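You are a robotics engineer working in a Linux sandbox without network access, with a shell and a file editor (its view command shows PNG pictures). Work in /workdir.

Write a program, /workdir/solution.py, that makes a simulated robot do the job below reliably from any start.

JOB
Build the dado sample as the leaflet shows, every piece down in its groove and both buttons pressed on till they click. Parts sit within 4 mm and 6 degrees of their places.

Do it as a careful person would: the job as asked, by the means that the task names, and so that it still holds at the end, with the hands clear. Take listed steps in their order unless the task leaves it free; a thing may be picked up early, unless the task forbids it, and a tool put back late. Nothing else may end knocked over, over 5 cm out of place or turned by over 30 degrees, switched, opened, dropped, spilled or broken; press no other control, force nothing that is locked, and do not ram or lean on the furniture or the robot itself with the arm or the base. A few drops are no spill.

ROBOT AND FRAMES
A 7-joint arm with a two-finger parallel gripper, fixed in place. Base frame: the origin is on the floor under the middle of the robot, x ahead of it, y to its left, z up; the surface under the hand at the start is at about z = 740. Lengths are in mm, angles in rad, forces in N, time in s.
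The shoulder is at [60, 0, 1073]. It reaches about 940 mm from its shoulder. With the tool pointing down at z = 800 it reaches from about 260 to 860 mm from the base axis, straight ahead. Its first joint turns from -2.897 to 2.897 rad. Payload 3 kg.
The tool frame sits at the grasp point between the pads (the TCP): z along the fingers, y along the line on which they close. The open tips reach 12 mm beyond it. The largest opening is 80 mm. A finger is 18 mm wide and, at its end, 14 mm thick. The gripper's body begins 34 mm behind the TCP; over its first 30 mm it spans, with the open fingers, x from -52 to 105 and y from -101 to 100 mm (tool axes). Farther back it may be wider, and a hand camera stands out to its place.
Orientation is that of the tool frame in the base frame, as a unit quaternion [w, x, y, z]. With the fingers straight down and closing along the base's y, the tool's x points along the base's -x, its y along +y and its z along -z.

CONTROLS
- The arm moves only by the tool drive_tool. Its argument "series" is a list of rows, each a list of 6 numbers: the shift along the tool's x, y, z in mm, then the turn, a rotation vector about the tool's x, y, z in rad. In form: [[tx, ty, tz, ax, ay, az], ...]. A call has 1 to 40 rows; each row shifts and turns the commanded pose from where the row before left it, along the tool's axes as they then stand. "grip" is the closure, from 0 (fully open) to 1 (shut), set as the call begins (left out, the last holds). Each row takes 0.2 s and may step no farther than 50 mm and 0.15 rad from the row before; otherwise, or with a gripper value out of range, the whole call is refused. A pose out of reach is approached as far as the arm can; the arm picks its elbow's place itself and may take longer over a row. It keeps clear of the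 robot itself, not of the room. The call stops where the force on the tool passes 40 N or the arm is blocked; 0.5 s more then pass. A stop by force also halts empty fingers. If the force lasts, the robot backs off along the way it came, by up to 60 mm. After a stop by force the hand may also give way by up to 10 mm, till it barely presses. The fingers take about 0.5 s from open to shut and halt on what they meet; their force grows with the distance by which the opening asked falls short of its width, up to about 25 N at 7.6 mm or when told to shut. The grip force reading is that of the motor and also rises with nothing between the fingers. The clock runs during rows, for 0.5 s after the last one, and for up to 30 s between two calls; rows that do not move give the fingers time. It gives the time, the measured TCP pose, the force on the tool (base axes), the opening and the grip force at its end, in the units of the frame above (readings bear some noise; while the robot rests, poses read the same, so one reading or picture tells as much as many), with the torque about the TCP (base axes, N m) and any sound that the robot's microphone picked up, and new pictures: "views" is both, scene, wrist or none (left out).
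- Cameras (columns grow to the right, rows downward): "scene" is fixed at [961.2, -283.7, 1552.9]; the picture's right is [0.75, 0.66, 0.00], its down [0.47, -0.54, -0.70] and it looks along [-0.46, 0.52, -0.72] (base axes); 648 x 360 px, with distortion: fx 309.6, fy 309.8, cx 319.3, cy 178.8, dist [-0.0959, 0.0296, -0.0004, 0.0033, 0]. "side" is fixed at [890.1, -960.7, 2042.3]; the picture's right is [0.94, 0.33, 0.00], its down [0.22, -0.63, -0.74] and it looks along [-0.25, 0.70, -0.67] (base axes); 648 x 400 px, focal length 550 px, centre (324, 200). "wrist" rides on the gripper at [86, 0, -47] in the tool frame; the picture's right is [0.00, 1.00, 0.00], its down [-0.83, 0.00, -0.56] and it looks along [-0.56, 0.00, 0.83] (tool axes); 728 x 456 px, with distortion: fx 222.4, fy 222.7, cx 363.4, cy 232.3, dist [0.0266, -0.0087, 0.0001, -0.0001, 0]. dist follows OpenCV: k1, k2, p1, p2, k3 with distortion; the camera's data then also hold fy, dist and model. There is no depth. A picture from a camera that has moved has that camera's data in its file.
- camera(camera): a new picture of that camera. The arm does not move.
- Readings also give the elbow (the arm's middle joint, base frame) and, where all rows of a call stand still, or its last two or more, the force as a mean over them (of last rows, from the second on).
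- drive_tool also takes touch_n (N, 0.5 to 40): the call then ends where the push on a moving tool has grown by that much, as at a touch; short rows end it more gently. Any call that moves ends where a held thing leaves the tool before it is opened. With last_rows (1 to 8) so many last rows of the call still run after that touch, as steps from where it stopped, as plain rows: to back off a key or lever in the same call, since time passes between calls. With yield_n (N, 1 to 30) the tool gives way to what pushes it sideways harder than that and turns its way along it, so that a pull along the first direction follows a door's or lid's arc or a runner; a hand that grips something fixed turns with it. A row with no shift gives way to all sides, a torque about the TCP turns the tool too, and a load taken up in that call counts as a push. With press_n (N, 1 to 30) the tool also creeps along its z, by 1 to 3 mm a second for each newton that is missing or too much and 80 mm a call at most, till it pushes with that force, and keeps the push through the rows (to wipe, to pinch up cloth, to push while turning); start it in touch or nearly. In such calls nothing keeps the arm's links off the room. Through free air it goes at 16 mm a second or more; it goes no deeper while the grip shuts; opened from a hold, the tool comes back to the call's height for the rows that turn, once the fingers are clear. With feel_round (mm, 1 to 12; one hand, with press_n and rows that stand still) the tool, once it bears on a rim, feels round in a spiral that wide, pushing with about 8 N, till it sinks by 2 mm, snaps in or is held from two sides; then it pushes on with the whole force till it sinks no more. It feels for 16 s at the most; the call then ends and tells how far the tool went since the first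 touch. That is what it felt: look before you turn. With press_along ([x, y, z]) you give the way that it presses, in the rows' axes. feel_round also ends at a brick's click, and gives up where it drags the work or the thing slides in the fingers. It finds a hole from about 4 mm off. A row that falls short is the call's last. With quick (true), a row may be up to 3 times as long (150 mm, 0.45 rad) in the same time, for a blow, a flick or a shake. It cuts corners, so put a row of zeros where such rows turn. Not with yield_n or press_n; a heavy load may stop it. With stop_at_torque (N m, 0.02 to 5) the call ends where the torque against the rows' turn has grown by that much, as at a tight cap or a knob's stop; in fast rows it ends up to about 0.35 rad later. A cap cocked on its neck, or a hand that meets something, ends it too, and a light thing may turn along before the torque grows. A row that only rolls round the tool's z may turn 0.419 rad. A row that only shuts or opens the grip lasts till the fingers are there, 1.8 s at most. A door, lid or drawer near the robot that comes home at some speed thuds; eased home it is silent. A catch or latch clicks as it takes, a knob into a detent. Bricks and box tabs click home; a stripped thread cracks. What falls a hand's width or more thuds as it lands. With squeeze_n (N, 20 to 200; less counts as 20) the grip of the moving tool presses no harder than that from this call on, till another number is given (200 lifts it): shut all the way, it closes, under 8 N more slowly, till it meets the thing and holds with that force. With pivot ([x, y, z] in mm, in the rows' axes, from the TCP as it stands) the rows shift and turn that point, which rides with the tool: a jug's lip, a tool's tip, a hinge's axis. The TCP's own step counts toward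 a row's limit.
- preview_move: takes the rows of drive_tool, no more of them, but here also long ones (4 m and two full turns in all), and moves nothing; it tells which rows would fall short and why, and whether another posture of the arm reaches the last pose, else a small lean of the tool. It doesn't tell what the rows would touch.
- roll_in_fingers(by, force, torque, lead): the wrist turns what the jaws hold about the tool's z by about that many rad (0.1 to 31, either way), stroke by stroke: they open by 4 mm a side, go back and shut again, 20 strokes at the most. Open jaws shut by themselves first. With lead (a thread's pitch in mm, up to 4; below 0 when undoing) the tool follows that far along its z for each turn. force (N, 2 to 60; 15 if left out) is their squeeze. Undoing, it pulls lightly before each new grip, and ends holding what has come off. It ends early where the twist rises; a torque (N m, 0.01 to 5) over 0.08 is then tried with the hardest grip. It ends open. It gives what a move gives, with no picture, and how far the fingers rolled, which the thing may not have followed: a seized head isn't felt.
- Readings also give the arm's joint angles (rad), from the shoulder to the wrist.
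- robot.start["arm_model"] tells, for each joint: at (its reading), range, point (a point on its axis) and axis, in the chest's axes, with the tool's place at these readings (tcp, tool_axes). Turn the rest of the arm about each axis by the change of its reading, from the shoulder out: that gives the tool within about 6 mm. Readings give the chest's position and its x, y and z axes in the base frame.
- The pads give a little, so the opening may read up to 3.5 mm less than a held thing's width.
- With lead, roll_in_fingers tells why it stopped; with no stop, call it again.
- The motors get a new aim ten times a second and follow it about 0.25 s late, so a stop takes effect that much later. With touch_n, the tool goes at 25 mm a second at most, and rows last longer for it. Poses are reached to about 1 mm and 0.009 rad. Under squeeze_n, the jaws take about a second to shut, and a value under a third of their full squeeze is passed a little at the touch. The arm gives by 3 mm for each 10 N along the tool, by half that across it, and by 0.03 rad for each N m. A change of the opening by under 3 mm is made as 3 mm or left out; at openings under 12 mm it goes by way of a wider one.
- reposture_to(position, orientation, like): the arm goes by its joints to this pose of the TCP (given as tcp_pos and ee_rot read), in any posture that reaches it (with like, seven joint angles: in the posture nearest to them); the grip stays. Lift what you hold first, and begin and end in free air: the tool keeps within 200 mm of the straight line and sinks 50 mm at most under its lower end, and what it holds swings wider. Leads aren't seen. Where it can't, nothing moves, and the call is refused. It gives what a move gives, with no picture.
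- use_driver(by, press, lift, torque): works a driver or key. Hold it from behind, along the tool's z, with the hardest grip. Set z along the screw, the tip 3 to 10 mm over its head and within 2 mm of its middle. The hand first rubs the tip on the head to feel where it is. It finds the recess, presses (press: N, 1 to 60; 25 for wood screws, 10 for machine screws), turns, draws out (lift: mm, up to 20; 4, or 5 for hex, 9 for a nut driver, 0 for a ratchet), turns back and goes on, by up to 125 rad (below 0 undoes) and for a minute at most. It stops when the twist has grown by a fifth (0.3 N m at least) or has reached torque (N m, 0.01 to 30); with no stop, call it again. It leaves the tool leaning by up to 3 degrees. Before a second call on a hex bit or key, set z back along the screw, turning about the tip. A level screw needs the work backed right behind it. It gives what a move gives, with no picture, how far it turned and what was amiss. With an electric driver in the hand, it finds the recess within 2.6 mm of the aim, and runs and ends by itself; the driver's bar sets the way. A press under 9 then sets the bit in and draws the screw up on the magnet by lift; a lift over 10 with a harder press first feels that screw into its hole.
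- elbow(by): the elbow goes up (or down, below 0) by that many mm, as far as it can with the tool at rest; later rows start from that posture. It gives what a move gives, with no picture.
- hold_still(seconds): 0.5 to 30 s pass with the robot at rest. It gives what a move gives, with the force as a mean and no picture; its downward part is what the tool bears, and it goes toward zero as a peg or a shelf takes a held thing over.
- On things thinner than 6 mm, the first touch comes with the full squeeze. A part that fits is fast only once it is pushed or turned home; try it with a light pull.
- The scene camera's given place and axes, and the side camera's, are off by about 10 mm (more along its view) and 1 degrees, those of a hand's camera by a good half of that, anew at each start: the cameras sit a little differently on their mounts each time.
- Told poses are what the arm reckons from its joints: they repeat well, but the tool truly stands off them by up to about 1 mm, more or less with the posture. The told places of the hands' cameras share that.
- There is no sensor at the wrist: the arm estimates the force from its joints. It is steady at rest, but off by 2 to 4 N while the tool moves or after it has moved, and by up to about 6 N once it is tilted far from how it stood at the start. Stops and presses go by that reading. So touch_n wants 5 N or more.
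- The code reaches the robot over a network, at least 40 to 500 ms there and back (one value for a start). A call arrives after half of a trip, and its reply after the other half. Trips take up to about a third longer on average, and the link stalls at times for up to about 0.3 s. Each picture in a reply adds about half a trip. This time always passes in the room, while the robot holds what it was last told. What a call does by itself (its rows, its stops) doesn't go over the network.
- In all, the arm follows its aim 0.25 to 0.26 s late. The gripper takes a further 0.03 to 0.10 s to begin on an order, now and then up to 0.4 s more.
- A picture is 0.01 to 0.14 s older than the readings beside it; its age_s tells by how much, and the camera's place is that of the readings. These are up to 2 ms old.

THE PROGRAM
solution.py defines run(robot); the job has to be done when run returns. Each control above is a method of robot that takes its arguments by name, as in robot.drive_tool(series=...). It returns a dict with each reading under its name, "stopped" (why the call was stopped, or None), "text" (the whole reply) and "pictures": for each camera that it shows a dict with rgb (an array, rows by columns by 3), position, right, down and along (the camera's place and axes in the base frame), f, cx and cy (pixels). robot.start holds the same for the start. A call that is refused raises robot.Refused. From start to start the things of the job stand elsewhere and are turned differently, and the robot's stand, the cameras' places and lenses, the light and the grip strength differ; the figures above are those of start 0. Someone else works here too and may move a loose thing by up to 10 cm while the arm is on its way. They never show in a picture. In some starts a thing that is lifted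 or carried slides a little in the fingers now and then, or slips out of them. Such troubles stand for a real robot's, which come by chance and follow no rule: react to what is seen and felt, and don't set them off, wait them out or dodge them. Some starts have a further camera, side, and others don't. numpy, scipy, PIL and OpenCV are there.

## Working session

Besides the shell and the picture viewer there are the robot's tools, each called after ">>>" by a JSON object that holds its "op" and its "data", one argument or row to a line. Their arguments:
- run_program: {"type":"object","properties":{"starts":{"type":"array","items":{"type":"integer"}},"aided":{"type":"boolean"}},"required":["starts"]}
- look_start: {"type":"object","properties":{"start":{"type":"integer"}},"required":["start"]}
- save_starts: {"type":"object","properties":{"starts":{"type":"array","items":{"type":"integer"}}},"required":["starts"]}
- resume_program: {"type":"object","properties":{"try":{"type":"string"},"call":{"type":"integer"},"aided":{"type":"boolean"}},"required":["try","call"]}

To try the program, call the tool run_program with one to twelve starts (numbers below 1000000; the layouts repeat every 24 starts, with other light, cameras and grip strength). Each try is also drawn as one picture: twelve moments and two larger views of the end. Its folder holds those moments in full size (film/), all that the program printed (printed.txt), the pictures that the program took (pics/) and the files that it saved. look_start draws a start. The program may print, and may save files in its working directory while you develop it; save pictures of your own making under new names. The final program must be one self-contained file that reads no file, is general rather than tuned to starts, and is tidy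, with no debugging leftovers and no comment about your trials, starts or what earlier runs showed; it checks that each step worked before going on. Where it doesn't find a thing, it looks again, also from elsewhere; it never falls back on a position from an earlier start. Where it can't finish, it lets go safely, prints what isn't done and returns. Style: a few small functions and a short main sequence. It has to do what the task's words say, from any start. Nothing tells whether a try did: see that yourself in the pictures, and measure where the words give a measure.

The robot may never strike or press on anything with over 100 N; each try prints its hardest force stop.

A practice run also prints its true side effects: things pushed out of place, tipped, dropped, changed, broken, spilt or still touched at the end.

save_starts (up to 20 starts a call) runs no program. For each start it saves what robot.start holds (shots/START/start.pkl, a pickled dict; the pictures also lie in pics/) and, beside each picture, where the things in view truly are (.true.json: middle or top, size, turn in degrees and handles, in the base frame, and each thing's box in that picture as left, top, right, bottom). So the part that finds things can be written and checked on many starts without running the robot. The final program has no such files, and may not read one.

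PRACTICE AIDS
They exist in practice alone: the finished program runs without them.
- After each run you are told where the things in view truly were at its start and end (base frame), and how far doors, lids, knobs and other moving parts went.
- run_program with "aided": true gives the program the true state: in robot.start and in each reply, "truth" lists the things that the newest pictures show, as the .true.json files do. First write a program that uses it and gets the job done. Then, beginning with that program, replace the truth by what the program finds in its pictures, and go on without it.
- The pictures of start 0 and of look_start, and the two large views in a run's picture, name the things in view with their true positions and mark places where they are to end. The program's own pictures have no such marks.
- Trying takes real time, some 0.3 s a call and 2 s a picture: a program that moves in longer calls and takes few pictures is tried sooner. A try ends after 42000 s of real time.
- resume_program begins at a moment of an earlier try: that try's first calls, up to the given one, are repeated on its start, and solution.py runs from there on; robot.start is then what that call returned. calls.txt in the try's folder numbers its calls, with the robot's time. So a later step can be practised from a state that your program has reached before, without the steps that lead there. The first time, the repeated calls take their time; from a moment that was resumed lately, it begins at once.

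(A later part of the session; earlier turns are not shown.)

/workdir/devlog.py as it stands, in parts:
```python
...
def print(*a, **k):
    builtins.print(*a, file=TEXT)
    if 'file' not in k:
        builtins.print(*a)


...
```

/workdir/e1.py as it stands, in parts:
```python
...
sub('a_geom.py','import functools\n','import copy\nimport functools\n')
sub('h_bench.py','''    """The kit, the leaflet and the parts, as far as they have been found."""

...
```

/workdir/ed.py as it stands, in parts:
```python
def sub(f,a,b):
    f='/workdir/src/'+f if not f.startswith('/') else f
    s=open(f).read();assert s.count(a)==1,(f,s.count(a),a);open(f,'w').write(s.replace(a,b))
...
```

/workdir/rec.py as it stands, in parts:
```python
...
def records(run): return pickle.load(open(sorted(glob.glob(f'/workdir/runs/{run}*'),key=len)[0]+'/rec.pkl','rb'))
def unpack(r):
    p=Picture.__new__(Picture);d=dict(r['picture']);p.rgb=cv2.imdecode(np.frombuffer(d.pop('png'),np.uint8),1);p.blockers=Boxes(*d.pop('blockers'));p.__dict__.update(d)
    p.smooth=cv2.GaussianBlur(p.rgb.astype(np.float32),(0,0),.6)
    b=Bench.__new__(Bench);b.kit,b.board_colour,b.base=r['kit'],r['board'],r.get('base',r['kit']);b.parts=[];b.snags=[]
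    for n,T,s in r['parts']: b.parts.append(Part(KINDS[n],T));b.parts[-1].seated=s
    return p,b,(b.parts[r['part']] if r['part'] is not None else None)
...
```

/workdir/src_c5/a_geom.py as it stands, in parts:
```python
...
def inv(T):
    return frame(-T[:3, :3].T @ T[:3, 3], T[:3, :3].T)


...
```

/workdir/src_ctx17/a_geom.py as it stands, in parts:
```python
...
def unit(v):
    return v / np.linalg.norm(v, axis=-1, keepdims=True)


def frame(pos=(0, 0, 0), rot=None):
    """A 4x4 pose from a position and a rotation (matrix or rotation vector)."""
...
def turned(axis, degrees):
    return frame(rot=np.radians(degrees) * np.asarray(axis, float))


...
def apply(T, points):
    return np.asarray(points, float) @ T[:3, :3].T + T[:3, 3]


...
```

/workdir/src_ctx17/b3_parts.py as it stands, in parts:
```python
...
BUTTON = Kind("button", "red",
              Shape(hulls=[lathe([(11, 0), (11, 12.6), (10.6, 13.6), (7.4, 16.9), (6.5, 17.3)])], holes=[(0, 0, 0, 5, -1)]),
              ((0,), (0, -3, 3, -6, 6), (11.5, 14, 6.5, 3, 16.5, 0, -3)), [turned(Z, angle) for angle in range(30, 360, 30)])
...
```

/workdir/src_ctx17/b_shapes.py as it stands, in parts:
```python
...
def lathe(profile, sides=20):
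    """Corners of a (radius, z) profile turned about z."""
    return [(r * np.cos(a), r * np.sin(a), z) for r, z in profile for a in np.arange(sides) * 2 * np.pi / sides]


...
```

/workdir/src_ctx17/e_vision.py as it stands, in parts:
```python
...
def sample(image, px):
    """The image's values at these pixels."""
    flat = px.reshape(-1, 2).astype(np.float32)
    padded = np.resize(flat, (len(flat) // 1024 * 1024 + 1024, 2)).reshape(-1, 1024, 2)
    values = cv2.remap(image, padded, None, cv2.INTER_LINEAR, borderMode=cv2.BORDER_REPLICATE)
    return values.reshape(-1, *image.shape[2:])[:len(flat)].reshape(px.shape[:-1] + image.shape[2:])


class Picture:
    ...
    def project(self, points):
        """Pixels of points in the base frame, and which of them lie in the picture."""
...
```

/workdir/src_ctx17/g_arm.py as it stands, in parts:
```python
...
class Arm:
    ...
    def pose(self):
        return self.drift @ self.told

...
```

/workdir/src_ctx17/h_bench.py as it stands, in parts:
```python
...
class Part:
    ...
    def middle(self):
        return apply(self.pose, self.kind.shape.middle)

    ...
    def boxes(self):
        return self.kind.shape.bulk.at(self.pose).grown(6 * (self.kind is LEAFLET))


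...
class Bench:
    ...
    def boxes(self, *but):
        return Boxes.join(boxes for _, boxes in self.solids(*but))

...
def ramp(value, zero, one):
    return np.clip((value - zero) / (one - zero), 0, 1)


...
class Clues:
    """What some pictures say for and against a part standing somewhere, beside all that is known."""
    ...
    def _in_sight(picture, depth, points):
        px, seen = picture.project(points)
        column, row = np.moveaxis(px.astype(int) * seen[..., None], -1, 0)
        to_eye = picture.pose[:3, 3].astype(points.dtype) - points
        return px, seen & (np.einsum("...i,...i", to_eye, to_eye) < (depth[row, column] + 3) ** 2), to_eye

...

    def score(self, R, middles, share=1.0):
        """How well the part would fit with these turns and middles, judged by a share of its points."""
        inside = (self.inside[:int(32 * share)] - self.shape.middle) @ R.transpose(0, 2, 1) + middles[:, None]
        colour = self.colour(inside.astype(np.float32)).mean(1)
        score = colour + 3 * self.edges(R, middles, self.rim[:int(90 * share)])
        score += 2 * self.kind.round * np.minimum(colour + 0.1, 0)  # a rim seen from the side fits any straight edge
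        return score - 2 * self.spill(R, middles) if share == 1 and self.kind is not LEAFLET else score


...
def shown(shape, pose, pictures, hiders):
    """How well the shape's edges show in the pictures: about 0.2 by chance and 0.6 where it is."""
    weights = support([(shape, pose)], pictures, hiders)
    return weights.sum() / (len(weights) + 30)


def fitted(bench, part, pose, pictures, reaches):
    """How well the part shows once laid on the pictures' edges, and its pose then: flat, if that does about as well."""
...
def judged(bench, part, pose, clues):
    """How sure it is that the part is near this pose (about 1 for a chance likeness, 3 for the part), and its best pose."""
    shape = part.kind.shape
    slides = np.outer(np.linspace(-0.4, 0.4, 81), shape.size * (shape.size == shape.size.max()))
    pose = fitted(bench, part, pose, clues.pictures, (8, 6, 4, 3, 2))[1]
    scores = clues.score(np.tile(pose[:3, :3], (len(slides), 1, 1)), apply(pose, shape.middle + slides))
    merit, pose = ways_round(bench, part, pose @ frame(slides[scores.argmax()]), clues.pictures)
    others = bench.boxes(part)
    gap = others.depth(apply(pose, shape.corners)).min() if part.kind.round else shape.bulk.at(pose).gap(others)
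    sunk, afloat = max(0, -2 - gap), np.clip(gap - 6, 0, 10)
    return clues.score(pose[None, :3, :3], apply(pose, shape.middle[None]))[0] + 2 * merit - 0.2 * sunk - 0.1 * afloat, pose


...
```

View /workdir/v/z.png

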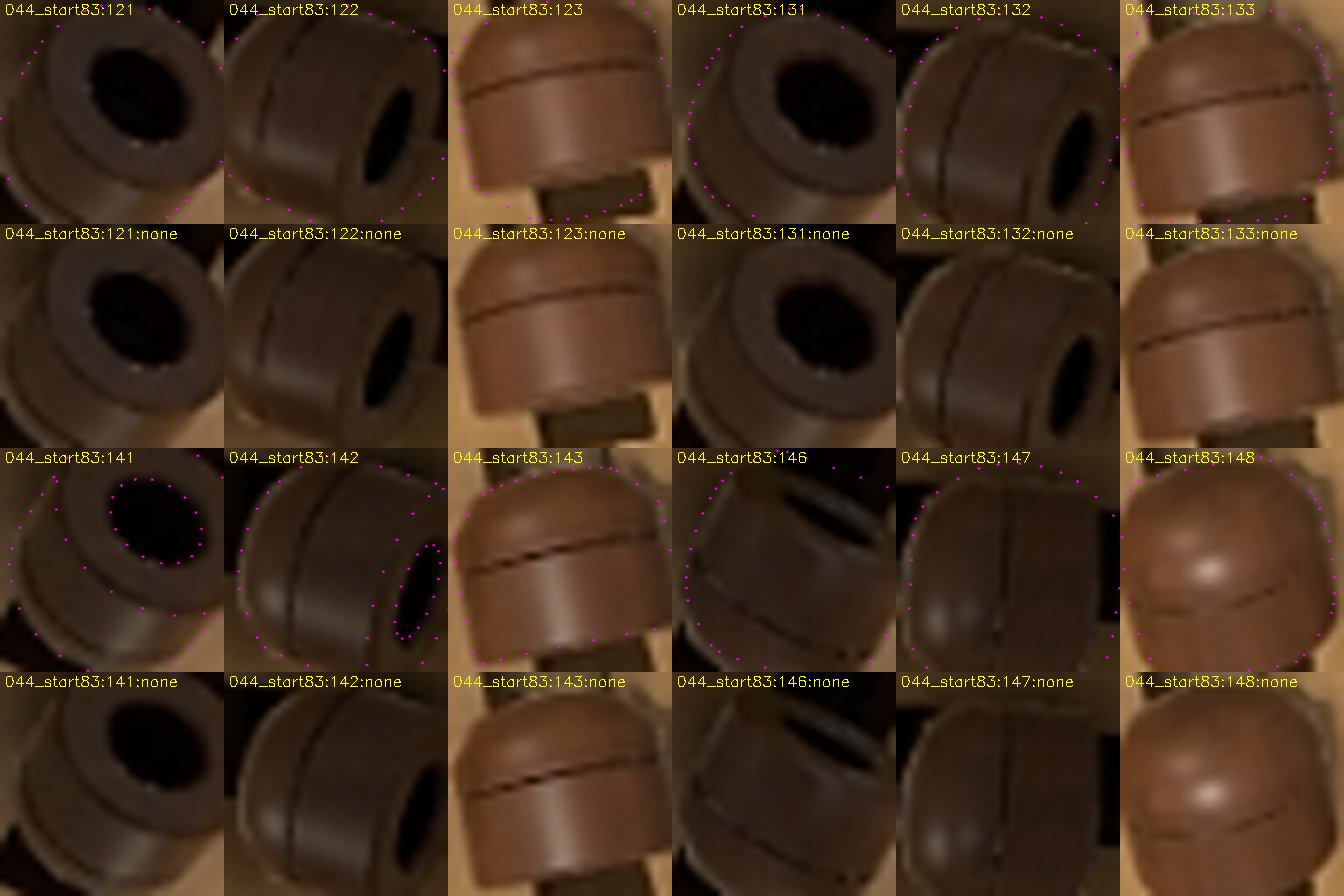

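```bash
cd /workdir; cat > t100.py <<'E'
from rec import *
R=records('044_start83')
for k,tilt in ((123,117),(133,117),(143,117),(148,90)):
    p,b,part=unpack(R[k]);pics=[unpack(R[j])[0] for j in (k-2,k-1,k)]
    prior=b.kit@frame((-265,-200,27))@turned(Z,-90)@turned(X,tilt)@frame(-BUTTON.shape.middle)
    clues=Clues(b,part,pics)
    def w(T): 
        L=inv(b.kit)@T;return '%s %s'%(np.round(apply(L,BUTTON.shape.middle)),np.round(L[:3,2],2))
    print(k,'found',w(part.pose),'prior',w(prior))
    for name,T in (('found',part.pose),('prior',prior)):
        s,P=judged(b,part,T,clues);print('   ',name,'judged %.2f'%s,w(P))
    m,P=fitted(b,part,prior,pics,(8,6,4,3,2));print('    fitted %.2f'%m,w(P))
    for f in BUTTON.flips:
        m,Q=fitted(b,part,P@f,pics,(5,3,2,1.5));print('      flip %.2f'%m,w(Q),'%.2f'%clues.score(Q[None,:3,:3],apply(Q,BUTTON.shape.middle[None]))[0])
E
python t100.py; cat src/b_shapes.py
```

```text
123 found [-267. -200.   29.] [-0.71 -0.07  0.71] prior [-265. -200.   27.] [-0.89  0.   -0.45]
    found judged 2.08 [-268. -200.   29.] [-0.67 -0.09  0.73]
    prior judged 1.29 [-265. -200.   29.] [ 0.96 -0.08  0.28]
    fitted 0.22 [-265. -200.   28.] [-0.94  0.06 -0.34]
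      flip 0.23 [-265. -200.   28.] [-0.95  0.06 -0.32] 0.59
      flip 0.34 [-265. -200.   29.] [ 0.96 -0.08  0.28] 0.64
      flip 0.18 [-265. -200.   28.] [0.08 1.   0.04] 0.53
      flip 0.23 [-265. -200.   28.] [ 0.34  0.04 -0.94] 0.65
      flip 0.19 [-265. -201.   29.] [-0.06 -1.    0.01] 0.97
      flip 0.21 [-265. -200.   28.] [-0.37 -0.04  0.93] 0.62
133 found [-266. -201.   25.] [-0.06 -0.97  0.25] prior [-265. -200.   27.] [-0.89  0.   -0.45]
    found judged 2.04 [-266. -201.   25.] [-0.03 -0.97  0.25]
    prior judged 1.48 [-266. -202.   29.] [-0.04 -1.   -0.07]
    fitted 0.21 [-265. -200.   28.] [-0.93  0.05 -0.35]
      flip 0.21 [-265. -200.   28.] [-0.94  0.06 -0.33] 0.49
      flip 0.31 [-265. -200.   28.] [ 0.95 -0.05  0.32] 0.54
      flip 0.18 [-265. -200.   28.] [0.1  1.   0.01] 0.51
      flip 0.22 [-265. -200.   28.] [ 0.36  0.05 -0.93] 0.59
      flip 0.21 [-265. -201.   29.] [-0.04 -1.    0.05] 1.04
      flip 0.21 [-265. -200.   29.] [-0.35 -0.05  0.94] 0.65
143 found [-265. -200.   28.] [ 0.88  0.01 -0.48] prior [-265. -200.   27.] [-0.89  0.   -0.45]
    found judged 2.13 [-265. -200.   28.] [ 0.88  0.01 -0.48]
    prior judged 1.42 [-266. -202.   29.] [ 0.   -1.   -0.01]
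    fitted 0.20 [-265. -200.   28.] [-0.93  0.02 -0.36]
      flip 0.20 [-266. -200.   28.] [-0.95  0.03 -0.33] 0.51
      flip 0.24 [-265. -200.   28.] [ 0.94 -0.03  0.33] 0.51
      flip 0.21 [-266. -199.   27.] [0.08 1.   0.02] 0.43
      flip 0.22 [-266. -200.   27.] [ 0.35  0.05 -0.94] 0.57
      flip 0.21 [-266. -201.   28.] [-0.02 -1.    0.06] 1.05
      flip 0.23 [-266. -200.   27.] [-0.37 -0.04  0.93] 0.56
148 found [-268. -202.   25.] [ 0.07 -0.98  0.2 ] prior [-265. -200.   27.] [-1. -0.  0.]
    found judged 1.97 [-268. -202.   26.] [ 0.05 -0.99  0.16]
    prior judged 1.93 [-266. -200.   26.] [1.   0.01 0.03]
    fitted 0.17 [-265. -200.   27.] [-1.   -0.05 -0.01]
      flip 0.18 [-265. -200.   27.] [-1.   -0.06 -0.03] 0.74
      flip 0.40 [-266. -200.   26.] [1.   0.01 0.03] 1.13
      flip 0.17 [-266. -201.   27.] [-0.1   0.99  0.01] 0.76
      flip 0.20 [-266. -200.   27.] [-0.01  0.06 -1.  ] 0.55
      flip 0.19 [-266. -201.   28.] [ 0.03 -1.    0.05] 1.19
      flip 0.26 [-266. -200.   26.] [-0.01 -0.03  1.  ] 0.66


# ---------------------------------------------------------------- shapes

def carve(spans, cuts):
    """Boxes that are left of the spans when the cuts are taken out."""
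    spans = [np.array(s, float).reshape(3, 2) for s in spans]
    for cut in np.array(cuts, float).reshape(-1, 3, 2):
        left = []
        for s in spans:
            if (np.minimum(s[:, 1], cut[:, 1]) <= np.maximum(s[:, 0], cut[:, 0])).any():
                left.append(s)
                continue
            for axis, end in itertools.product((2, 1, 0), (0, 1)):
                if s[axis, 0] < cut[axis, end] < s[axis, 1]:
                    left.append(s.copy())
                    left[-1][axis, 1 - end] = s[axis, end] = cut[axis, end]
        spans = left
    return spans


def along_edge(a, b, pitch):
    n = int(np.clip(np.linalg.norm(b - a) / pitch, 1, 36))
    return a + (b - a) * ((np.arange(n) + 0.5) / n)[:, None]


def prism(profile, half):
    """Corners of a (y, z) profile drawn out along x."""
    return [(x, y, z) for x in (-half, half) for y, z in profile]


def lathe(profile, sides=20):
    """Corners of a (radius, z) profile turned about z."""
    return [(r * np.cos(a), r * np.sin(a), z) for r, z in profile for a in np.arange(sides) * 2 * np.pi / sides]


class Shape:
    """A thing made of boxes less cuts, of convex hulls, and of round holes (x, y, z, radius, facing) drawn on it.

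    It keeps points on its edges, each with the edge's way and the normals of the two faces that meet there.
    """

    def __init__(self, spans=(), cuts=(), hulls=(), holes=(), pitch=3.0, bulk=None):
        self.solid = Boxes.of(carve(spans, cuts))
        self.bulk = Boxes.join([self.solid, Boxes.of(bulk or [np.c_[np.min(h, 0), np.max(h, 0)] for h in hulls])])
        rows = [*self._box_edges([*spans, *cuts], pitch), *self._hull_edges(hulls, pitch), *self._rims(holes)]
        self.points, self.ways, self.face_a, self.face_b = np.array(rows).transpose(1, 0, 2)
        self.crease = (self.face_a * self.face_b).sum(1) < 0.77
        self.corners = np.concatenate([self.solid.corners(), *hulls])
        self.corners = self.corners[ConvexHull(self.corners).vertices]
        self.low, self.high = self.corners.min(0), self.corners.max(0)
        self.middle, self.size = (self.low + self.high) / 2, self.high - self.low

    def _box_edges(self, spans, pitch):
        quarters = np.array([(1, 1), (1, -1), (-1, -1), (-1, 1)])
        for s, k in itertools.product(np.array(spans, float).reshape(-1, 3, 2), range(3)):
            i, j = (k + 1) % 3, (k + 2) % 3
            across = np.eye(3)[[i, j]]
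            for corner in itertools.product(s[i], s[j]):
                ends = np.array(corner) @ across + np.outer(s[k], np.eye(3)[k])
                for p in along_edge(*ends, pitch):
                    filled = self.solid.depth(p + 0.2 * quarters @ across) < 1e-6
                    if filled.sum() % 2:
                        out = -quarters[filled].sum(0)
                        yield p, np.eye(3)[k], out[0] * across[0], out[1] * across[1]

    def _hull_edges(self, hulls, pitch):
        for corners in hulls:
            hull = ConvexHull(corners)
            for f, k in itertools.product(range(len(hull.simplices)), range(3)):
                g = hull.neighbors[f, k]
                normals = hull.equations[[f, g], :3]
                if f < g and normals[0] @ normals[1] < 0.9999:
                    a, b = hull.points[np.delete(hull.simplices[f], k)]
                    points = along_edge(a, b, pitch)
                    yield from ((p, unit(b - a), *normals) for p in points[self.solid.depth(points) > 0.1])

    @staticmethod
    def _rims(holes):
        for (x, y, z, r, facing), a in itertools.product(holes, np.arange(16) * np.pi / 8):
            out = np.array([np.cos(a), np.sin(a), 0])
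            yield (x, y, z) + r * out, np.cross(Z, out), facing * Z, np.zeros(3)

    def facing(self, eye, index):
        """Those of the indexed edge points that show as an edge to an eye given in the shape's frame."""
        to_eye = unit(eye - self.points[index])
        a, b = (to_eye * self.face_a[index]).sum(1), (to_eye * self.face_b[index]).sum(1)
        return index[np.where(self.crease[index], np.maximum(a, b) > 0.05, a * b < 0)]
```

```bash
cd /workdir && cat > t100.py <<'E'
from rec import *
R=records('044_start83')
def hole(pics,T):
    out=[]
    for p in pics:
        cos=-T[:3,2]@unit(p.pose[:3,3]-T[:3,3])
        px,seen=p.project(apply(T,[(0,0,0)]+lathe([(8,0)],8)));v=sample(p.smooth,px).mean(1)
        out.append('%.2f'%(1-v[0]/np.median(v[1:])) if cos>.2 else '-')
    return out
for k,tilt in ((123,117),(133,117),(143,117),(148,90)):
    p,b,part=unpack(R[k]);pics=[unpack(R[j])[0] for j in (k-2,k-1,k)]
    prior=b.kit@frame((-265,-200,27))@turned(Z,90)@turned(X,tilt)@frame(-BUTTON.shape.middle)
    clues=Clues(b,part,pics)
    def w(T): 
        L=inv(b.kit)@T;return '%s %s merit %.2f score %.2f'%(np.round(apply(L,BUTTON.shape.middle)),np.round(L[:3,2],2),shown(BUTTON.shape,T,pics,b.boxes(part)),clues.score(T[None,:3,:3],apply(T,BUTTON.shape.middle[None]))[0])+str(hole(pics,T))
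    print(k,'found',w(part.pose))
    for name,T in (('found',part.pose),('prior',prior)):
        s,P=judged(b,part,T,clues);print('   ',name,'judged %.2f'%s,w(P))
    m,P=fitted(b,part,prior,pics,(8,6,4,3,2));print('    fitted %.2f'%m,w(P))
    m,P=fitted(b,part,prior,pics,(5,3,2,1.5));print('    fitted %.2f'%m,w(P))
E
python t100.py; cat t90.py | head -50; cat t95.py
```

```text
123 found [-267. -200.   29.] [-0.71 -0.07  0.71] merit 0.39 score 1.40['-', '-', '-']
    found judged 2.08 [-268. -200.   29.] [-0.67 -0.09  0.73] merit 0.39 score 1.37['-', '-', '-']
    prior judged 1.96 [-265. -200.   28.] [ 0.85 -0.03 -0.52] merit 0.44 score 1.17['0.96', '0.94', '-']
    fitted 0.38 [-265. -200.   28.] [ 0.86 -0.04 -0.5 ] merit 0.43 score 1.16['0.95', '0.94', '-']
    fitted 0.40 [-265. -200.   27.] [ 0.87 -0.04 -0.48] merit 0.44 score 1.19['0.95', '0.94', '-']
133 found [-266. -201.   25.] [-0.06 -0.97  0.25] merit 0.28 score 1.55['-', '-', '-']
    found judged 2.04 [-266. -201.   25.] [-0.03 -0.97  0.25] merit 0.29 score 1.51['-', '-', '-']
    prior judged 2.03 [-265. -200.   28.] [ 0.87 -0.02 -0.49] merit 0.47 score 1.18['0.95', '0.97', '-']
    fitted 0.41 [-265. -200.   28.] [ 0.88 -0.01 -0.48] merit 0.46 score 1.18['0.95', '0.97', '-']
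    fitted 0.41 [-265. -200.   27.] [ 0.88 -0.02 -0.47] merit 0.45 score 1.19['0.95', '0.97', '-']
143 found [-265. -200.   28.] [ 0.88  0.01 -0.48] merit 0.49 score 1.25['0.95', '0.97', '-']
    found judged 2.13 [-265. -200.   28.] [ 0.88  0.01 -0.48] merit 0.48 score 1.26['0.95', '0.97', '-']
    prior judged 2.02 [-265. -200.   28.] [ 0.88  0.01 -0.48] merit 0.49 score 1.14['0.95', '0.97', '-']
    fitted 0.43 [-265. -200.   28.] [ 0.88  0.01 -0.48] merit 0.48 score 1.15['0.94', '0.97', '-']
    fitted 0.43 [-265. -200.   28.] [ 0.88  0.01 -0.47] merit 0.48 score 1.16['0.95', '0.97', '-']
148 found [-268. -202.   25.] [ 0.07 -0.98  0.2 ] merit 0.27 score 1.54['-', '-', '-']
    found judged 1.97 [-268. -202.   26.] [ 0.05 -0.99  0.16] merit 0.26 score 1.49['-', '-', '-']
    prior judged 1.82 [-266. -200.   26.] [1.   0.   0.04] merit 0.44 score 1.03['0.87', '-', '-']
    fitted 0.39 [-266. -200.   27.] [1.   0.   0.04] merit 0.43 score 1.03['0.88', '-', '-']
    fitted 0.39 [-266. -200.   27.] [1.   0.   0.04] merit 0.44 score 1.02['0.91', '-', '-']
# button candidates with score components for every recorded close look:  python t90.py HALF
from rec import *
out=[]
for d in sorted(glob.glob('runs/03[0289]_start*')+glob.glob('runs/040_start*'))[int(sys.argv[1])::2]:
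    run=d[5:]
    if not os.path.exists(d+'/rec.pkl'): continue
    R=records(run);S=[r for r in R if r['tag']=='survey'];S=[r for r in S if r['t']==S[0]['t']]
    P=[unpack(r)[0] for r in S];_,b,_=unpack(S[0]);colour=board_colour(b.kit,P)
    groups={}
    for n,r in enumerate(R):
        if r['tag']=='locate' and r['parts'][r['part']][0]=='button': groups.setdefault(r['t'],[]).append(n)
    for ns in groups.values():
        ps=[unpack(R[k])[0] for k in ns];_,b,part=unpack(R[ns[-1]]);b.board_colour=colour
        c=Clues(b,part,ps);logged=part.pose
        A=np.array([np.eye(3)-np.outer(p.pose[:3,2],p.pose[:3,2]) for p in ps]);was=np.linalg.lstsq(A.sum(0),sum(a@p.pose[:3,3] for a,p in zip(A,ps)),rcond=None)[0] if len(ps)>1 else part.middle
        spots=b.spots(BUTTON);spots=spots[np.linalg.norm((spots-was)[:,:2],axis=1)<170];poses=[logged]
        for _ in range(2):
            if not len(spots): break
            for T in candidates(b,part,c,spots):
                poses.append(T);spots=spots[np.abs(spots-apply(T,BUTTON.shape.middle))[:,:2].max(1)>25]
        rows=[]
        for T in poses:
            s,T=judged(b,part,T,c);Rm,m=T[None,:3,:3],apply(T,BUTTON.shape.middle[None])
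            ins=(c.inside-c.shape.middle)@Rm.transpose(0,2,1)+m[:,None];o=b.boxes(part)
            views=sum(c._in_sight(p,dep,ins[0])[1].mean() for p,dep,_,_ in c.views)
            rows.append(dict(s=s,T=inv(b.kit)@T,col=c.colour(ins.astype(np.float32)).mean(),edge=c.edges(Rm,m,c.rim)[0],spill=c.spill(Rm,m)[0],shown=shown(c.shape,T,ps,o),gap=o.depth(apply(T,c.shape.corners)).min(),views=views,at=apply(inv(b.kit),m[0])))
        out.append(dict(run=run,n=ns[-1],k=len(ns),was=apply(inv(b.kit),was),logged=apply(inv(b.kit),part.middle),rows=rows))
    pickle.dump(out,open(f'cache/buttons{sys.argv[1]}.pkl','wb'))
from lib import *
D=sum((pickle.load(open(f'cache/buttons{k}.pkl','rb')) for k in (0,1)),[])
def fmt(r): return '%.1f@%s c%.2f e%.2f sh%.2f g%.0f v%.1f'%(r['s'],r['at'].round().astype(int),r['col'],r['edge'],r['shown'],r['gap'],r['views'])
B,O=[],[]
for d in D:
    rows=sorted(d['rows'],key=lambda r:-r['s']);best=rows[0]
    other=[r for r in rows if np.linalg.norm(r['at']-best['at'])>25];B.append(best['s']);O+=[r['s'] for r in other[:1]]
    if best['s']<1.75 or other and other[0]['s']>.8:
        print(d['run'].replace('_start','_'),d['n'],d['k'],'*' if np.linalg.norm(best['at']-d['logged'])>6 else ' ',fmt(best),'||',other and fmt(other[0]))
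print(len(D),np.percentile(B,(10,25,50,90)),np.percentile(O,(50,90,99)))
```

```bash
cd /workdir && python - <<'E'
from ed import sub
sub('h_bench.py','''    def score(self, R, middles, share=1.0):''','''    def bore(self, pose):
        """From -1 to 1, how dark a button's hole is against its foot in the pictures that face it."""
        darks = []
        for picture, depth, _, _ in self.views:
            px, seen, to_eye = self._in_sight(picture, depth, apply(pose, [(0, 0, 0), *lathe([(8, 0)], 8)]))
            if seen[0] and unit(to_eye[0]) @ pose[:3, 2] < -0.2:
                hole, *foot = sample(picture.smooth, px).mean(1) + 1
                darks.append(2 * ramp(hole / np.median(foot), 0.8, 0.2) - 1)
        return np.mean(darks or 0)

    def score(self, R, middles, share=1.0):''')
sub('h_bench.py','''    return clues.score(pose[None, :3, :3], apply(pose, shape.middle[None]))[0] + 2 * merit - 0.2 * sunk - 0.1 * afloat, pose''',
'''    score = clues.score(pose[None, :3, :3], apply(pose, shape.middle[None]))[0] + (0.4 * clues.bore(pose) if part.kind.round else 0)
    return score + 2 * merit - 0.2 * sunk - 0.1 * afloat, pose''')
E
./build.sh devlog.py tmain.py; python t100.py | grep judged | cut -c1-70; sed -i "s#glob.glob('runs/03\[0289\]_start\*')+glob.glob('runs/040_start\*')#glob.glob('runs/03[89]_start*')+glob.glob('runs/04[034]_start*')#; s#views=views,#views=views,bore=c.bore(T),#" t90.py; export OMP_NUM_THREADS=1; (python t90.py 0 > o1.txt 2>&1 &); (python t90.py 1 > o2.txt 2>&1 &) ; sleep 1;  f=runs/044_start89/log.txt; n=$(grep -n "Trying again" $f | head -1 | cut -d: -f1); sed -n "$((n-44)),$((n+22))p" $f | grep -v " down \| grip " | cut -c1-170 | sed -n '1,14p;34,70p'
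```

```text
    found judged 2.08 [-268. -200.   29.] [-0.67 -0.09  0.73] merit 0.
    prior judged 2.36 [-265. -200.   28.] [ 0.85 -0.03 -0.52] merit 0.
    found judged 2.04 [-266. -201.   25.] [-0.03 -0.97  0.25] merit 0.
    prior judged 2.43 [-265. -200.   28.] [ 0.87 -0.02 -0.49] merit 0.
    found judged 2.53 [-265. -200.   28.] [ 0.88  0.01 -0.48] merit 0.
    prior judged 2.42 [-265. -200.   28.] [ 0.88  0.01 -0.48] merit 0.
    found judged 1.97 [-268. -202.   26.] [ 0.05 -0.99  0.16] merit 0.
    prior judged 2.22 [-266. -200.   26.] [1.   0.   0.04] merit 0.44 
1797 1559 #111 held chair 0.44 [0.0 -0.1 0.3|0 1 2] 0.49/0.60/0.44 0.43/0.42/0.37 0.51/0.60/0.44 0.6 [1.6 -0.0 0.3|0 1 2] base 0.00 [0.0 -0.0 0.0|-0 -0 -0] [-0.0 0.1 0.1|
1821 1578 #112 held chair 0.46 [0.0 -0.0 -0.0|0 1 0] 0.54/0.60/0.46 0.39/0.28/0.31 0.56/0.62/0.47 0.5 [2.2 -0.0 -0.0|0 1 0] base 0.00 [0.0 -0.0 0.0|-0 -0 -0] [-0.0 0.1 0.
1821 1578    peck chair 28 [0. 0.] [0.1 0.3 30.4|3 -3 1] -> [0.5 0.2 -0.5|3 -1 0] -0.2 True
1832 1588 #113 after chair 0 0.61 [0.1 0.8 -0.1|-11 -0 -0] 0.61 0.21 0.18 0.13 base 0.41 [-0.1 0.2 0.0|0 -0 0]
1848 1610 #116 locate butto 2.3 @(-476,-220,2) tilt 2 yaw 93 moved 3.9
1849 1610    plan butto lean 2/-0 gap 5.7/2.5 at [ 0.  0. 14.] w22 @(-156,0,185) tilt 0 yaw -120
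1857 1623 #117 hover butto 0.41 0.31 [0.0 0.1 0.2|27 -12 26]
1907 1642 #118 held butto 0.15 [-0.2 0.0 1.9|0 0 -0] 0.20/0.20/0.09 0.25/0.38/0.15 0.37/0.51/0.23 1.9 [-0.2 -0.0 3.6|0 -301 -0] base 0.35 [-0.2 0.2 0.0|-0 0 1] [-0.2 0.0 
1973 1664    peck butto 10 [0. 0.] [-0.2 0.0 13.7|-3 6 -5] -> [-1.0 -1.3 13.3|-4 9 -3] 13.4 True
1977 1665 #119 held butto 0.10 [0.1 -0.0 0.1|0 0 0] 0.15/0.26/0.10 0.13/0.24/0.10 0.26/0.37/0.17 2.2 [-5.4 0.0 2.7|0 31 -0] base 0.33 [-0.0 0.2 0.0|0 0 1] [0.1 0.2 0.2|-2
2068 1686    peck butto 10 [-0.7  0.1] [-0.8 -0.1 13.4|-4 5 1] -> [0.4 -0.0 13.8|-3 -5 1] 13.9 True
2072 1687 #120 held butto 0.09 [0.0 0.0 0.0|-0 0 -0] 0.13/0.24/0.09 0.07/0.21/0.07 0.30/0.49/0.22 2.2 [-4.2 0.0 1.0|-0 220 -0] base 0.33 [-0.1 0.2 0.0|0 0 1] [0.1 0.0 0.2
2129 1707    peck butto 10 [0.7 0.5] [0.4 0.4 13.6|-2 10 2] -> [-0.0 -0.1 13.5|-4 16 4] 13.7 True
2133 1708 #121 held butto 0.10 [0.0 -0.0 0.0|0 0 0] 0.13/0.25/0.10 0.10/0.21/0.09 0.25/0.40/0.17 2.2 [-11.9 -0.0 9.7|0 3 0] base 0.34 [-0.0 0.2 0.0|-0 0 2] [0.2 0.2 0.3|-
2712 1919 #131 held butto 0.07 [0.0 -0.0 0.1|0 0 0] 0.10/0.19/0.07 0.06/0.21/0.08 0.27/0.45/0.20 3.8 [-4.5 -0.0 1.6|-0 146 0] base 0.31 [-0.2 0.4 0.0|-0 0 -0] [-0.5 -0.4 
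2764 1940    peck butto 10 [ 1.5 -1.1] [1.4 -1.3 13.5|-1 7 2] -> [1.4 -1.2 13.5|3 9 2] 13.6 True
2768 1940 #132 held butto 0.06 [-0.0 0.0 0.0|-0 0 -0] 0.12/0.16/0.06 0.11/0.20/0.08 0.30/0.48/0.22 2.2 [-4.7 -0.0 2.3|0 52 0] base 0.33 [-0.3 0.5 0.0|-0 0 0] [-0.6 -0.5 -
2820 1961    peck butto 10 [-1.9 -0.2] [-2.0 -0.3 13.1|-5 7 2] -> [-1.7 -0.5 13.1|-7 11 2] 13.3 True
2824 1962 #133 held butto 0.11 [0.1 -0.0 0.1|0 0 0] 0.14/0.27/0.11 0.11/0.21/0.09 0.27/0.42/0.19 2.3 [-5.3 0.0 2.9|-0 3 -0] base 0.30 [-0.2 0.4 0.0|-0 0 -1] [-0.6 -0.6 -0
2881 1982    peck butto 10 [1.3 1.5] [1.3 1.5 13.2|-3 6 3] -> [1.2 2.1 13.2|5 4 3] 13.2 True
2885 1984 #134 held butto 0.08 [0.0 0.0 0.0|-0 0 -0] 0.13/0.19/0.08 0.08/0.19/0.07 0.31/0.49/0.22 2.3 [-4.6 -0.0 2.2|0 75 0] base 0.34 [-0.1 0.5 0.0|-0 0 -0] [-0.4 -0.7 -
2959 2004    peck butto 10 [ 0.1 -2.1] [0.1 -2.1 13.2|-2 5 2] -> [0.2 -2.4 13.3|-1 -2 0] 13.3 True
Trying again: the button doesn't go in
2971 2011 #135 held butto 0.08 [0.0 0.0 0.1|-0 0 -0] 0.14/0.20/0.08 0.10/0.18/0.07 0.29/0.44/0.19 3.7 [-5.7 -0.0 2.0|0 192 0] base 0.24 [0.0 0.0 0.0|-0 0 -0] [0.0 -0.1 -0
2978 2016    floor butto [0.3 -0.2 3.7|2 -2 1] True
2989 2027    base  0.35 [-0.0 0.7 0.0|0 -0 -1]
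2994 2032    base  0.37 [-0.1 0.5 0.0|0 -0 -2]
3010 2055 #138 locate butto 3.0 @(4,-156,9) tilt 180 yaw -124 moved 3.7
3015 2055    plan butto lean -20/43 gap 2.8/2.0 at [ 0. -4.  0.] w22 @(-265,-200,27) tilt 117 yaw -90
3021 2067 #139 hover butto 0.40 0.35 [0.3 0.1 -0.2|-0 0 -32]
3038 2086 #140 held butto 0.22 [-0.6 -0.0 -0.6|-0 -1 0] 0.31/0.21/0.22 0.15/0.17/0.10 0.39/0.26/0.22 1.9 [-8.2 -0.0 5.1|0 164 0] base 0.26 [0.0 -0.0 0.0|0 0 0] [0.1 0.3 0
3045 2091    floor butto [-0.4 0.6 0.2|2 -3 1] True
3071 2114 #143 locate butto 2.0 @(-266,-201,25) tilt 76 yaw -154 moved 2.8
3073 2114    plan butto lean -6/43 gap 3.3/5.2 at [ 0. -9. 13.] w22 @(4,-156,13) tilt 27 yaw 60
3083 2132 #144 hover butto 0.26 0.18 [-0.2 1.0 0.1|-6 -9 -6]
3104 2151 #145 held butto 0.03 [0.0 0.0 0.1|-0 0 -0] -0.12/0.06/0.03 -0.10/0.04/0.02 0.17/0.28/0.13 12.0 [2.5 0.0 -9.9|0 -12 0] base 0.22 [0.0 -0.0 -0.0|0 -0 0] [-0.2 -0.
3116 2158    floor butto [0.3 1.7 -4.3|0 -1 4] False
3142 2179 #148 locate butto 2.0 @(12,-158,11) tilt 90 yaw -39 moved 8.3
3143 2179    plan butto lean -20/43 gap 2.4/3.9 at [ 0. -6. 13.] w22 @(4,-156,13) tilt 27 yaw 60
3152 2195 #149 hover butto 0.33 0.25 [-0.4 0.0 -0.1|-0 -1 -0]
```

```bash
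cd /workdir && f=runs/044_start90/log.txt; sed -n '/^1649/,/^1785/p' $f | cut -c1-170; f=runs/044_start80/log.txt; n=$(grep -n "Trying again" $f | head -1 | cut -d: -f1); sed -n "$((n-40)),$((n+12))p" $f | cut -c1-170 | sed -n '1,14p;38,60p'
```

```text
1649 1331    plan top r lean 0/0 gap 5.4/6.0 at [55.  0. 24.] w24 @(-1,-0,144) tilt 0 yaw -0
1655 1341 #95 hover top r 0.48 0.00 [-0.0 -0.0 0.0|-0 0 -0]
1676 1360 #98 locate top r 2.0 @(-27,-199,14) tilt 0 yaw -180 moved 30.4
1678 1360    plan top r lean 0/0 gap -5.8/6.0 at [55.  0. 24.] w24 @(-1,-0,144) tilt 0 yaw -0 BLOCKED by chai
1698 1393 #101 locate chair 2.2 @(0,-243,9) tilt 0 yaw 0 moved 0.3
1700 1393    plan chair []
1701 1393    plan top r []
1715 1416    shove  0 [14.8 14.9  0. ] [20.5 0.3 0.2|-2 -1 -1] None
1744 1446 #104 locate top r 1.9 @(-27,-176,12) tilt 90 yaw -180 moved 6.1
1744 1446    plan top r lean 27/-63 gap 3.8/12.0 at [54. -7. 14.] w28 VIA @(265,-200,154) tilt 90 yaw -0
1753 1462 #105 hover top r 0.22 0.08 [0.2 -0.0 0.4|0 -3 -0]
1756 1468    down top r [0.2 -0.0 0.5|-3 5 -5] None 35.9
1758 1469    grip top r [0.2 -0.0 0.5|-4 3 -3] 27.7 23.7
1773 1481 #106 held top r 0.32 [-0.1 0.2 0.3|-0 -18 1] 0.32/0.51/0.32 0.30/0.57/0.30 0.37/0.61/0.36 15.7 [0.3 0.2 0.9|-0 -30 1] base 0.23 [0.0 -0.0 -0.0|0 0 0] [0.6 0.3 0
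1780 1489    floor top r [-7.7 -0.1 -0.5|3 -6 -3] True
1785 1493    plan top r lean -63/27 gap 12.0/12.0 at [54.  0. 20.] w24 @(-1,-0,144) tilt 0 yaw 180
1645 1287    peck beadb 12 [0. 0.] [0.0 -0.0 14.4|-0 2 1] -> [-0.1 -0.2 0.3|-0 2 1] 0.3 True
1648 1289 #93 after beadb None 0.36 [-0.1 -0.0 -0.4|1 -2 2] 0.36 0.16 0.20 0.11 0.32 0.13 base 0.33 [-1.2 0.2 -0.0|0 0 0]
1648 1289    plan beadb lean -10/-10 gap 12.0/7.6 at [ -3.   0. 111.] w12 @(53,0,79) tilt 0 yaw 0
1657 1304 #94 hover beadb 0.59 0.59 [3.3 -0.1 -0.4|1 -5 5]
1660 1309    down beadb [0.3 -0.3 -0.9|-0 2 -0] None 31.9
1661 1310    grip beadb [0.2 -0.4 -0.7|-0 2 -0] 12.0 24.8
1680 1325 #95 held beadb 0.56 [0.2 0.1 0.7|-0 -1 0] 0.71/0.25/0.56 0.69/0.15/0.55 0.70/0.20/0.55 1.3 [5.6 0.1 0.1|-1 -107 0] base 0.22 [-0.2 -0.2 0.0|0 -0 -1] [0.3 -0.3 0
1700 1344    peck beadb 122 [0. 0.] [0.0 0.4 124.8|2 -1 -3] -> [-0.0 -0.3 121.3|1 1 -3] 121.4 True
1703 1345 #96 held beadb 0.55 [-0.0 -0.1 -0.0|0 -0 -0] 0.69/0.33/0.55 0.67/0.10/0.54 0.69/0.33/0.55 7.7 [0.3 -0.0 -0.2|0 -1 -0] base 0.24 [0.0 -0.3 -0.0|-0 -0 -1] [0.3 -0
1713 1353    peck beadb 122 [-0.7  0.1] [-0.7 0.1 124.8|2 -2 -3] -> [-0.9 0.3 122.0|2 -0 -3] 122.0 True
1716 1354 #97 held beadb 0.54 [-0.0 0.1 0.0|-0 -0 0] 0.68/0.32/0.54 0.66/0.15/0.53 0.67/0.21/0.53 9.5 [4.6 0.0 -0.8|-1 -72 0] base 0.22 [0.2 -0.2 0.0|-0 -0 -1] [0.1 -0.6 
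1728 1363    peck beadb 122 [0.7 0.5] [0.8 0.7 124.2|3 -2 -3] -> [0.5 0.4 121.9|2 -1 -3] 121.9 True
1731 1364 #98 held beadb 0.56 [-0.0 0.0 0.0|-0 -0 0] 0.70/0.33/0.56 0.67/0.10/0.54 0.69/0.19/0.55 6.0 [5.2 0.0 -0.5|-1 -110 0] base 0.25 [-0.2 -0.2 -0.0|0 -0 -0] [0.3 -0.
1738 1370    peck beadb 122 [-0.2 -1. ] [-0.0 -1.0 124.5|3 -2 -4] -> [-0.2 -0.1 121.4|3 -2 -4] 121.5 True
1944 1490    peck beadb 122 [1.3 1.5] [1.2 1.5 124.5|-1 3 -3] -> [1.1 1.8 121.7|-2 2 -3] 121.7 True
1947 1490 #111 held beadb 0.57 [-0.0 -0.0 -0.0|0 -0 -0] 0.74/0.29/0.57 0.74/0.17/0.57 0.71/0.37/0.53 9.8 [3.0 -0.1 -1.3|-0 9 -0] base 0.21 [-0.1 -0.2 -0.0|0 -0 -2] [0.4 -
1964 1502    peck beadb 122 [ 0.1 -2.1] [0.2 -1.9 124.2|-1 3 -2] -> [0.3 -1.3 121.4|-1 3 -2] 121.4 True
Trying again: the beadboard doesn't go in
2015 1518 #112 held beadb 0.54 [0.4 -0.0 -0.3|0 -0 -0] 0.72/0.31/0.54 0.71/0.13/0.53 0.73/0.26/0.55 9.7 [1.9 -0.0 -0.6|-0 23 -0] base 0.03 [0.0 0.0 -0.0|0 -0 -0] [-0.0 -0
2022 1523    floor beadb [0.6 0.4 -0.9|0 -4 6] True
2030 1536    base  0.31 [0.1 0.1 -0.0|0 0 0]
2033 1540    base  0.35 [-0.1 0.0 -0.0|0 0 -1]
2046 1557 #115 locate beadb 2.9 @(-154,-160,61) tilt 0 yaw -119 moved 4.4
2047 1557    plan beadb lean -10/-10 gap 12.0/7.6 at [ -3.   0. 111.] w12 @(54,-0,79) tilt 0 yaw -0
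2052 1565 #116 hover beadb 0.45 0.55 [-0.1 0.1 0.1|-0 -0 -11]
2054 1570    down beadb [-0.2 -0.4 0.8|-1 -0 -5] None 31.9
2056 1571    grip beadb [-0.2 -0.4 0.8|-1 -0 -5] 12.0 24.7
2073 1585 #117 held beadb 0.52 [-0.5 0.1 -0.1|0 -0 -0] 0.66/0.32/0.52 0.62/0.16/0.49 0.74/0.23/0.59 8.1 [-1.8 0.1 1.0|0 -45 0] base 0.25 [-1.1 -0.1 0.0|-0 -0 1] [1.4 -0.3
2100 1604    peck beadb 122 [0. 0.] [-0.1 0.2 124.8|3 -1 -3] -> [-0.4 -0.1 17.1|5 0 -3] 17.1 False
2104 1605 #118 held beadb 0.00 [-0.0 0.0 0.0|0 -0 -0] hidden base 0.25 [-0.9 0.1 0.0|-0 -0 -0] [1.0 -0.3 -0.3|-0 -0 2]
```

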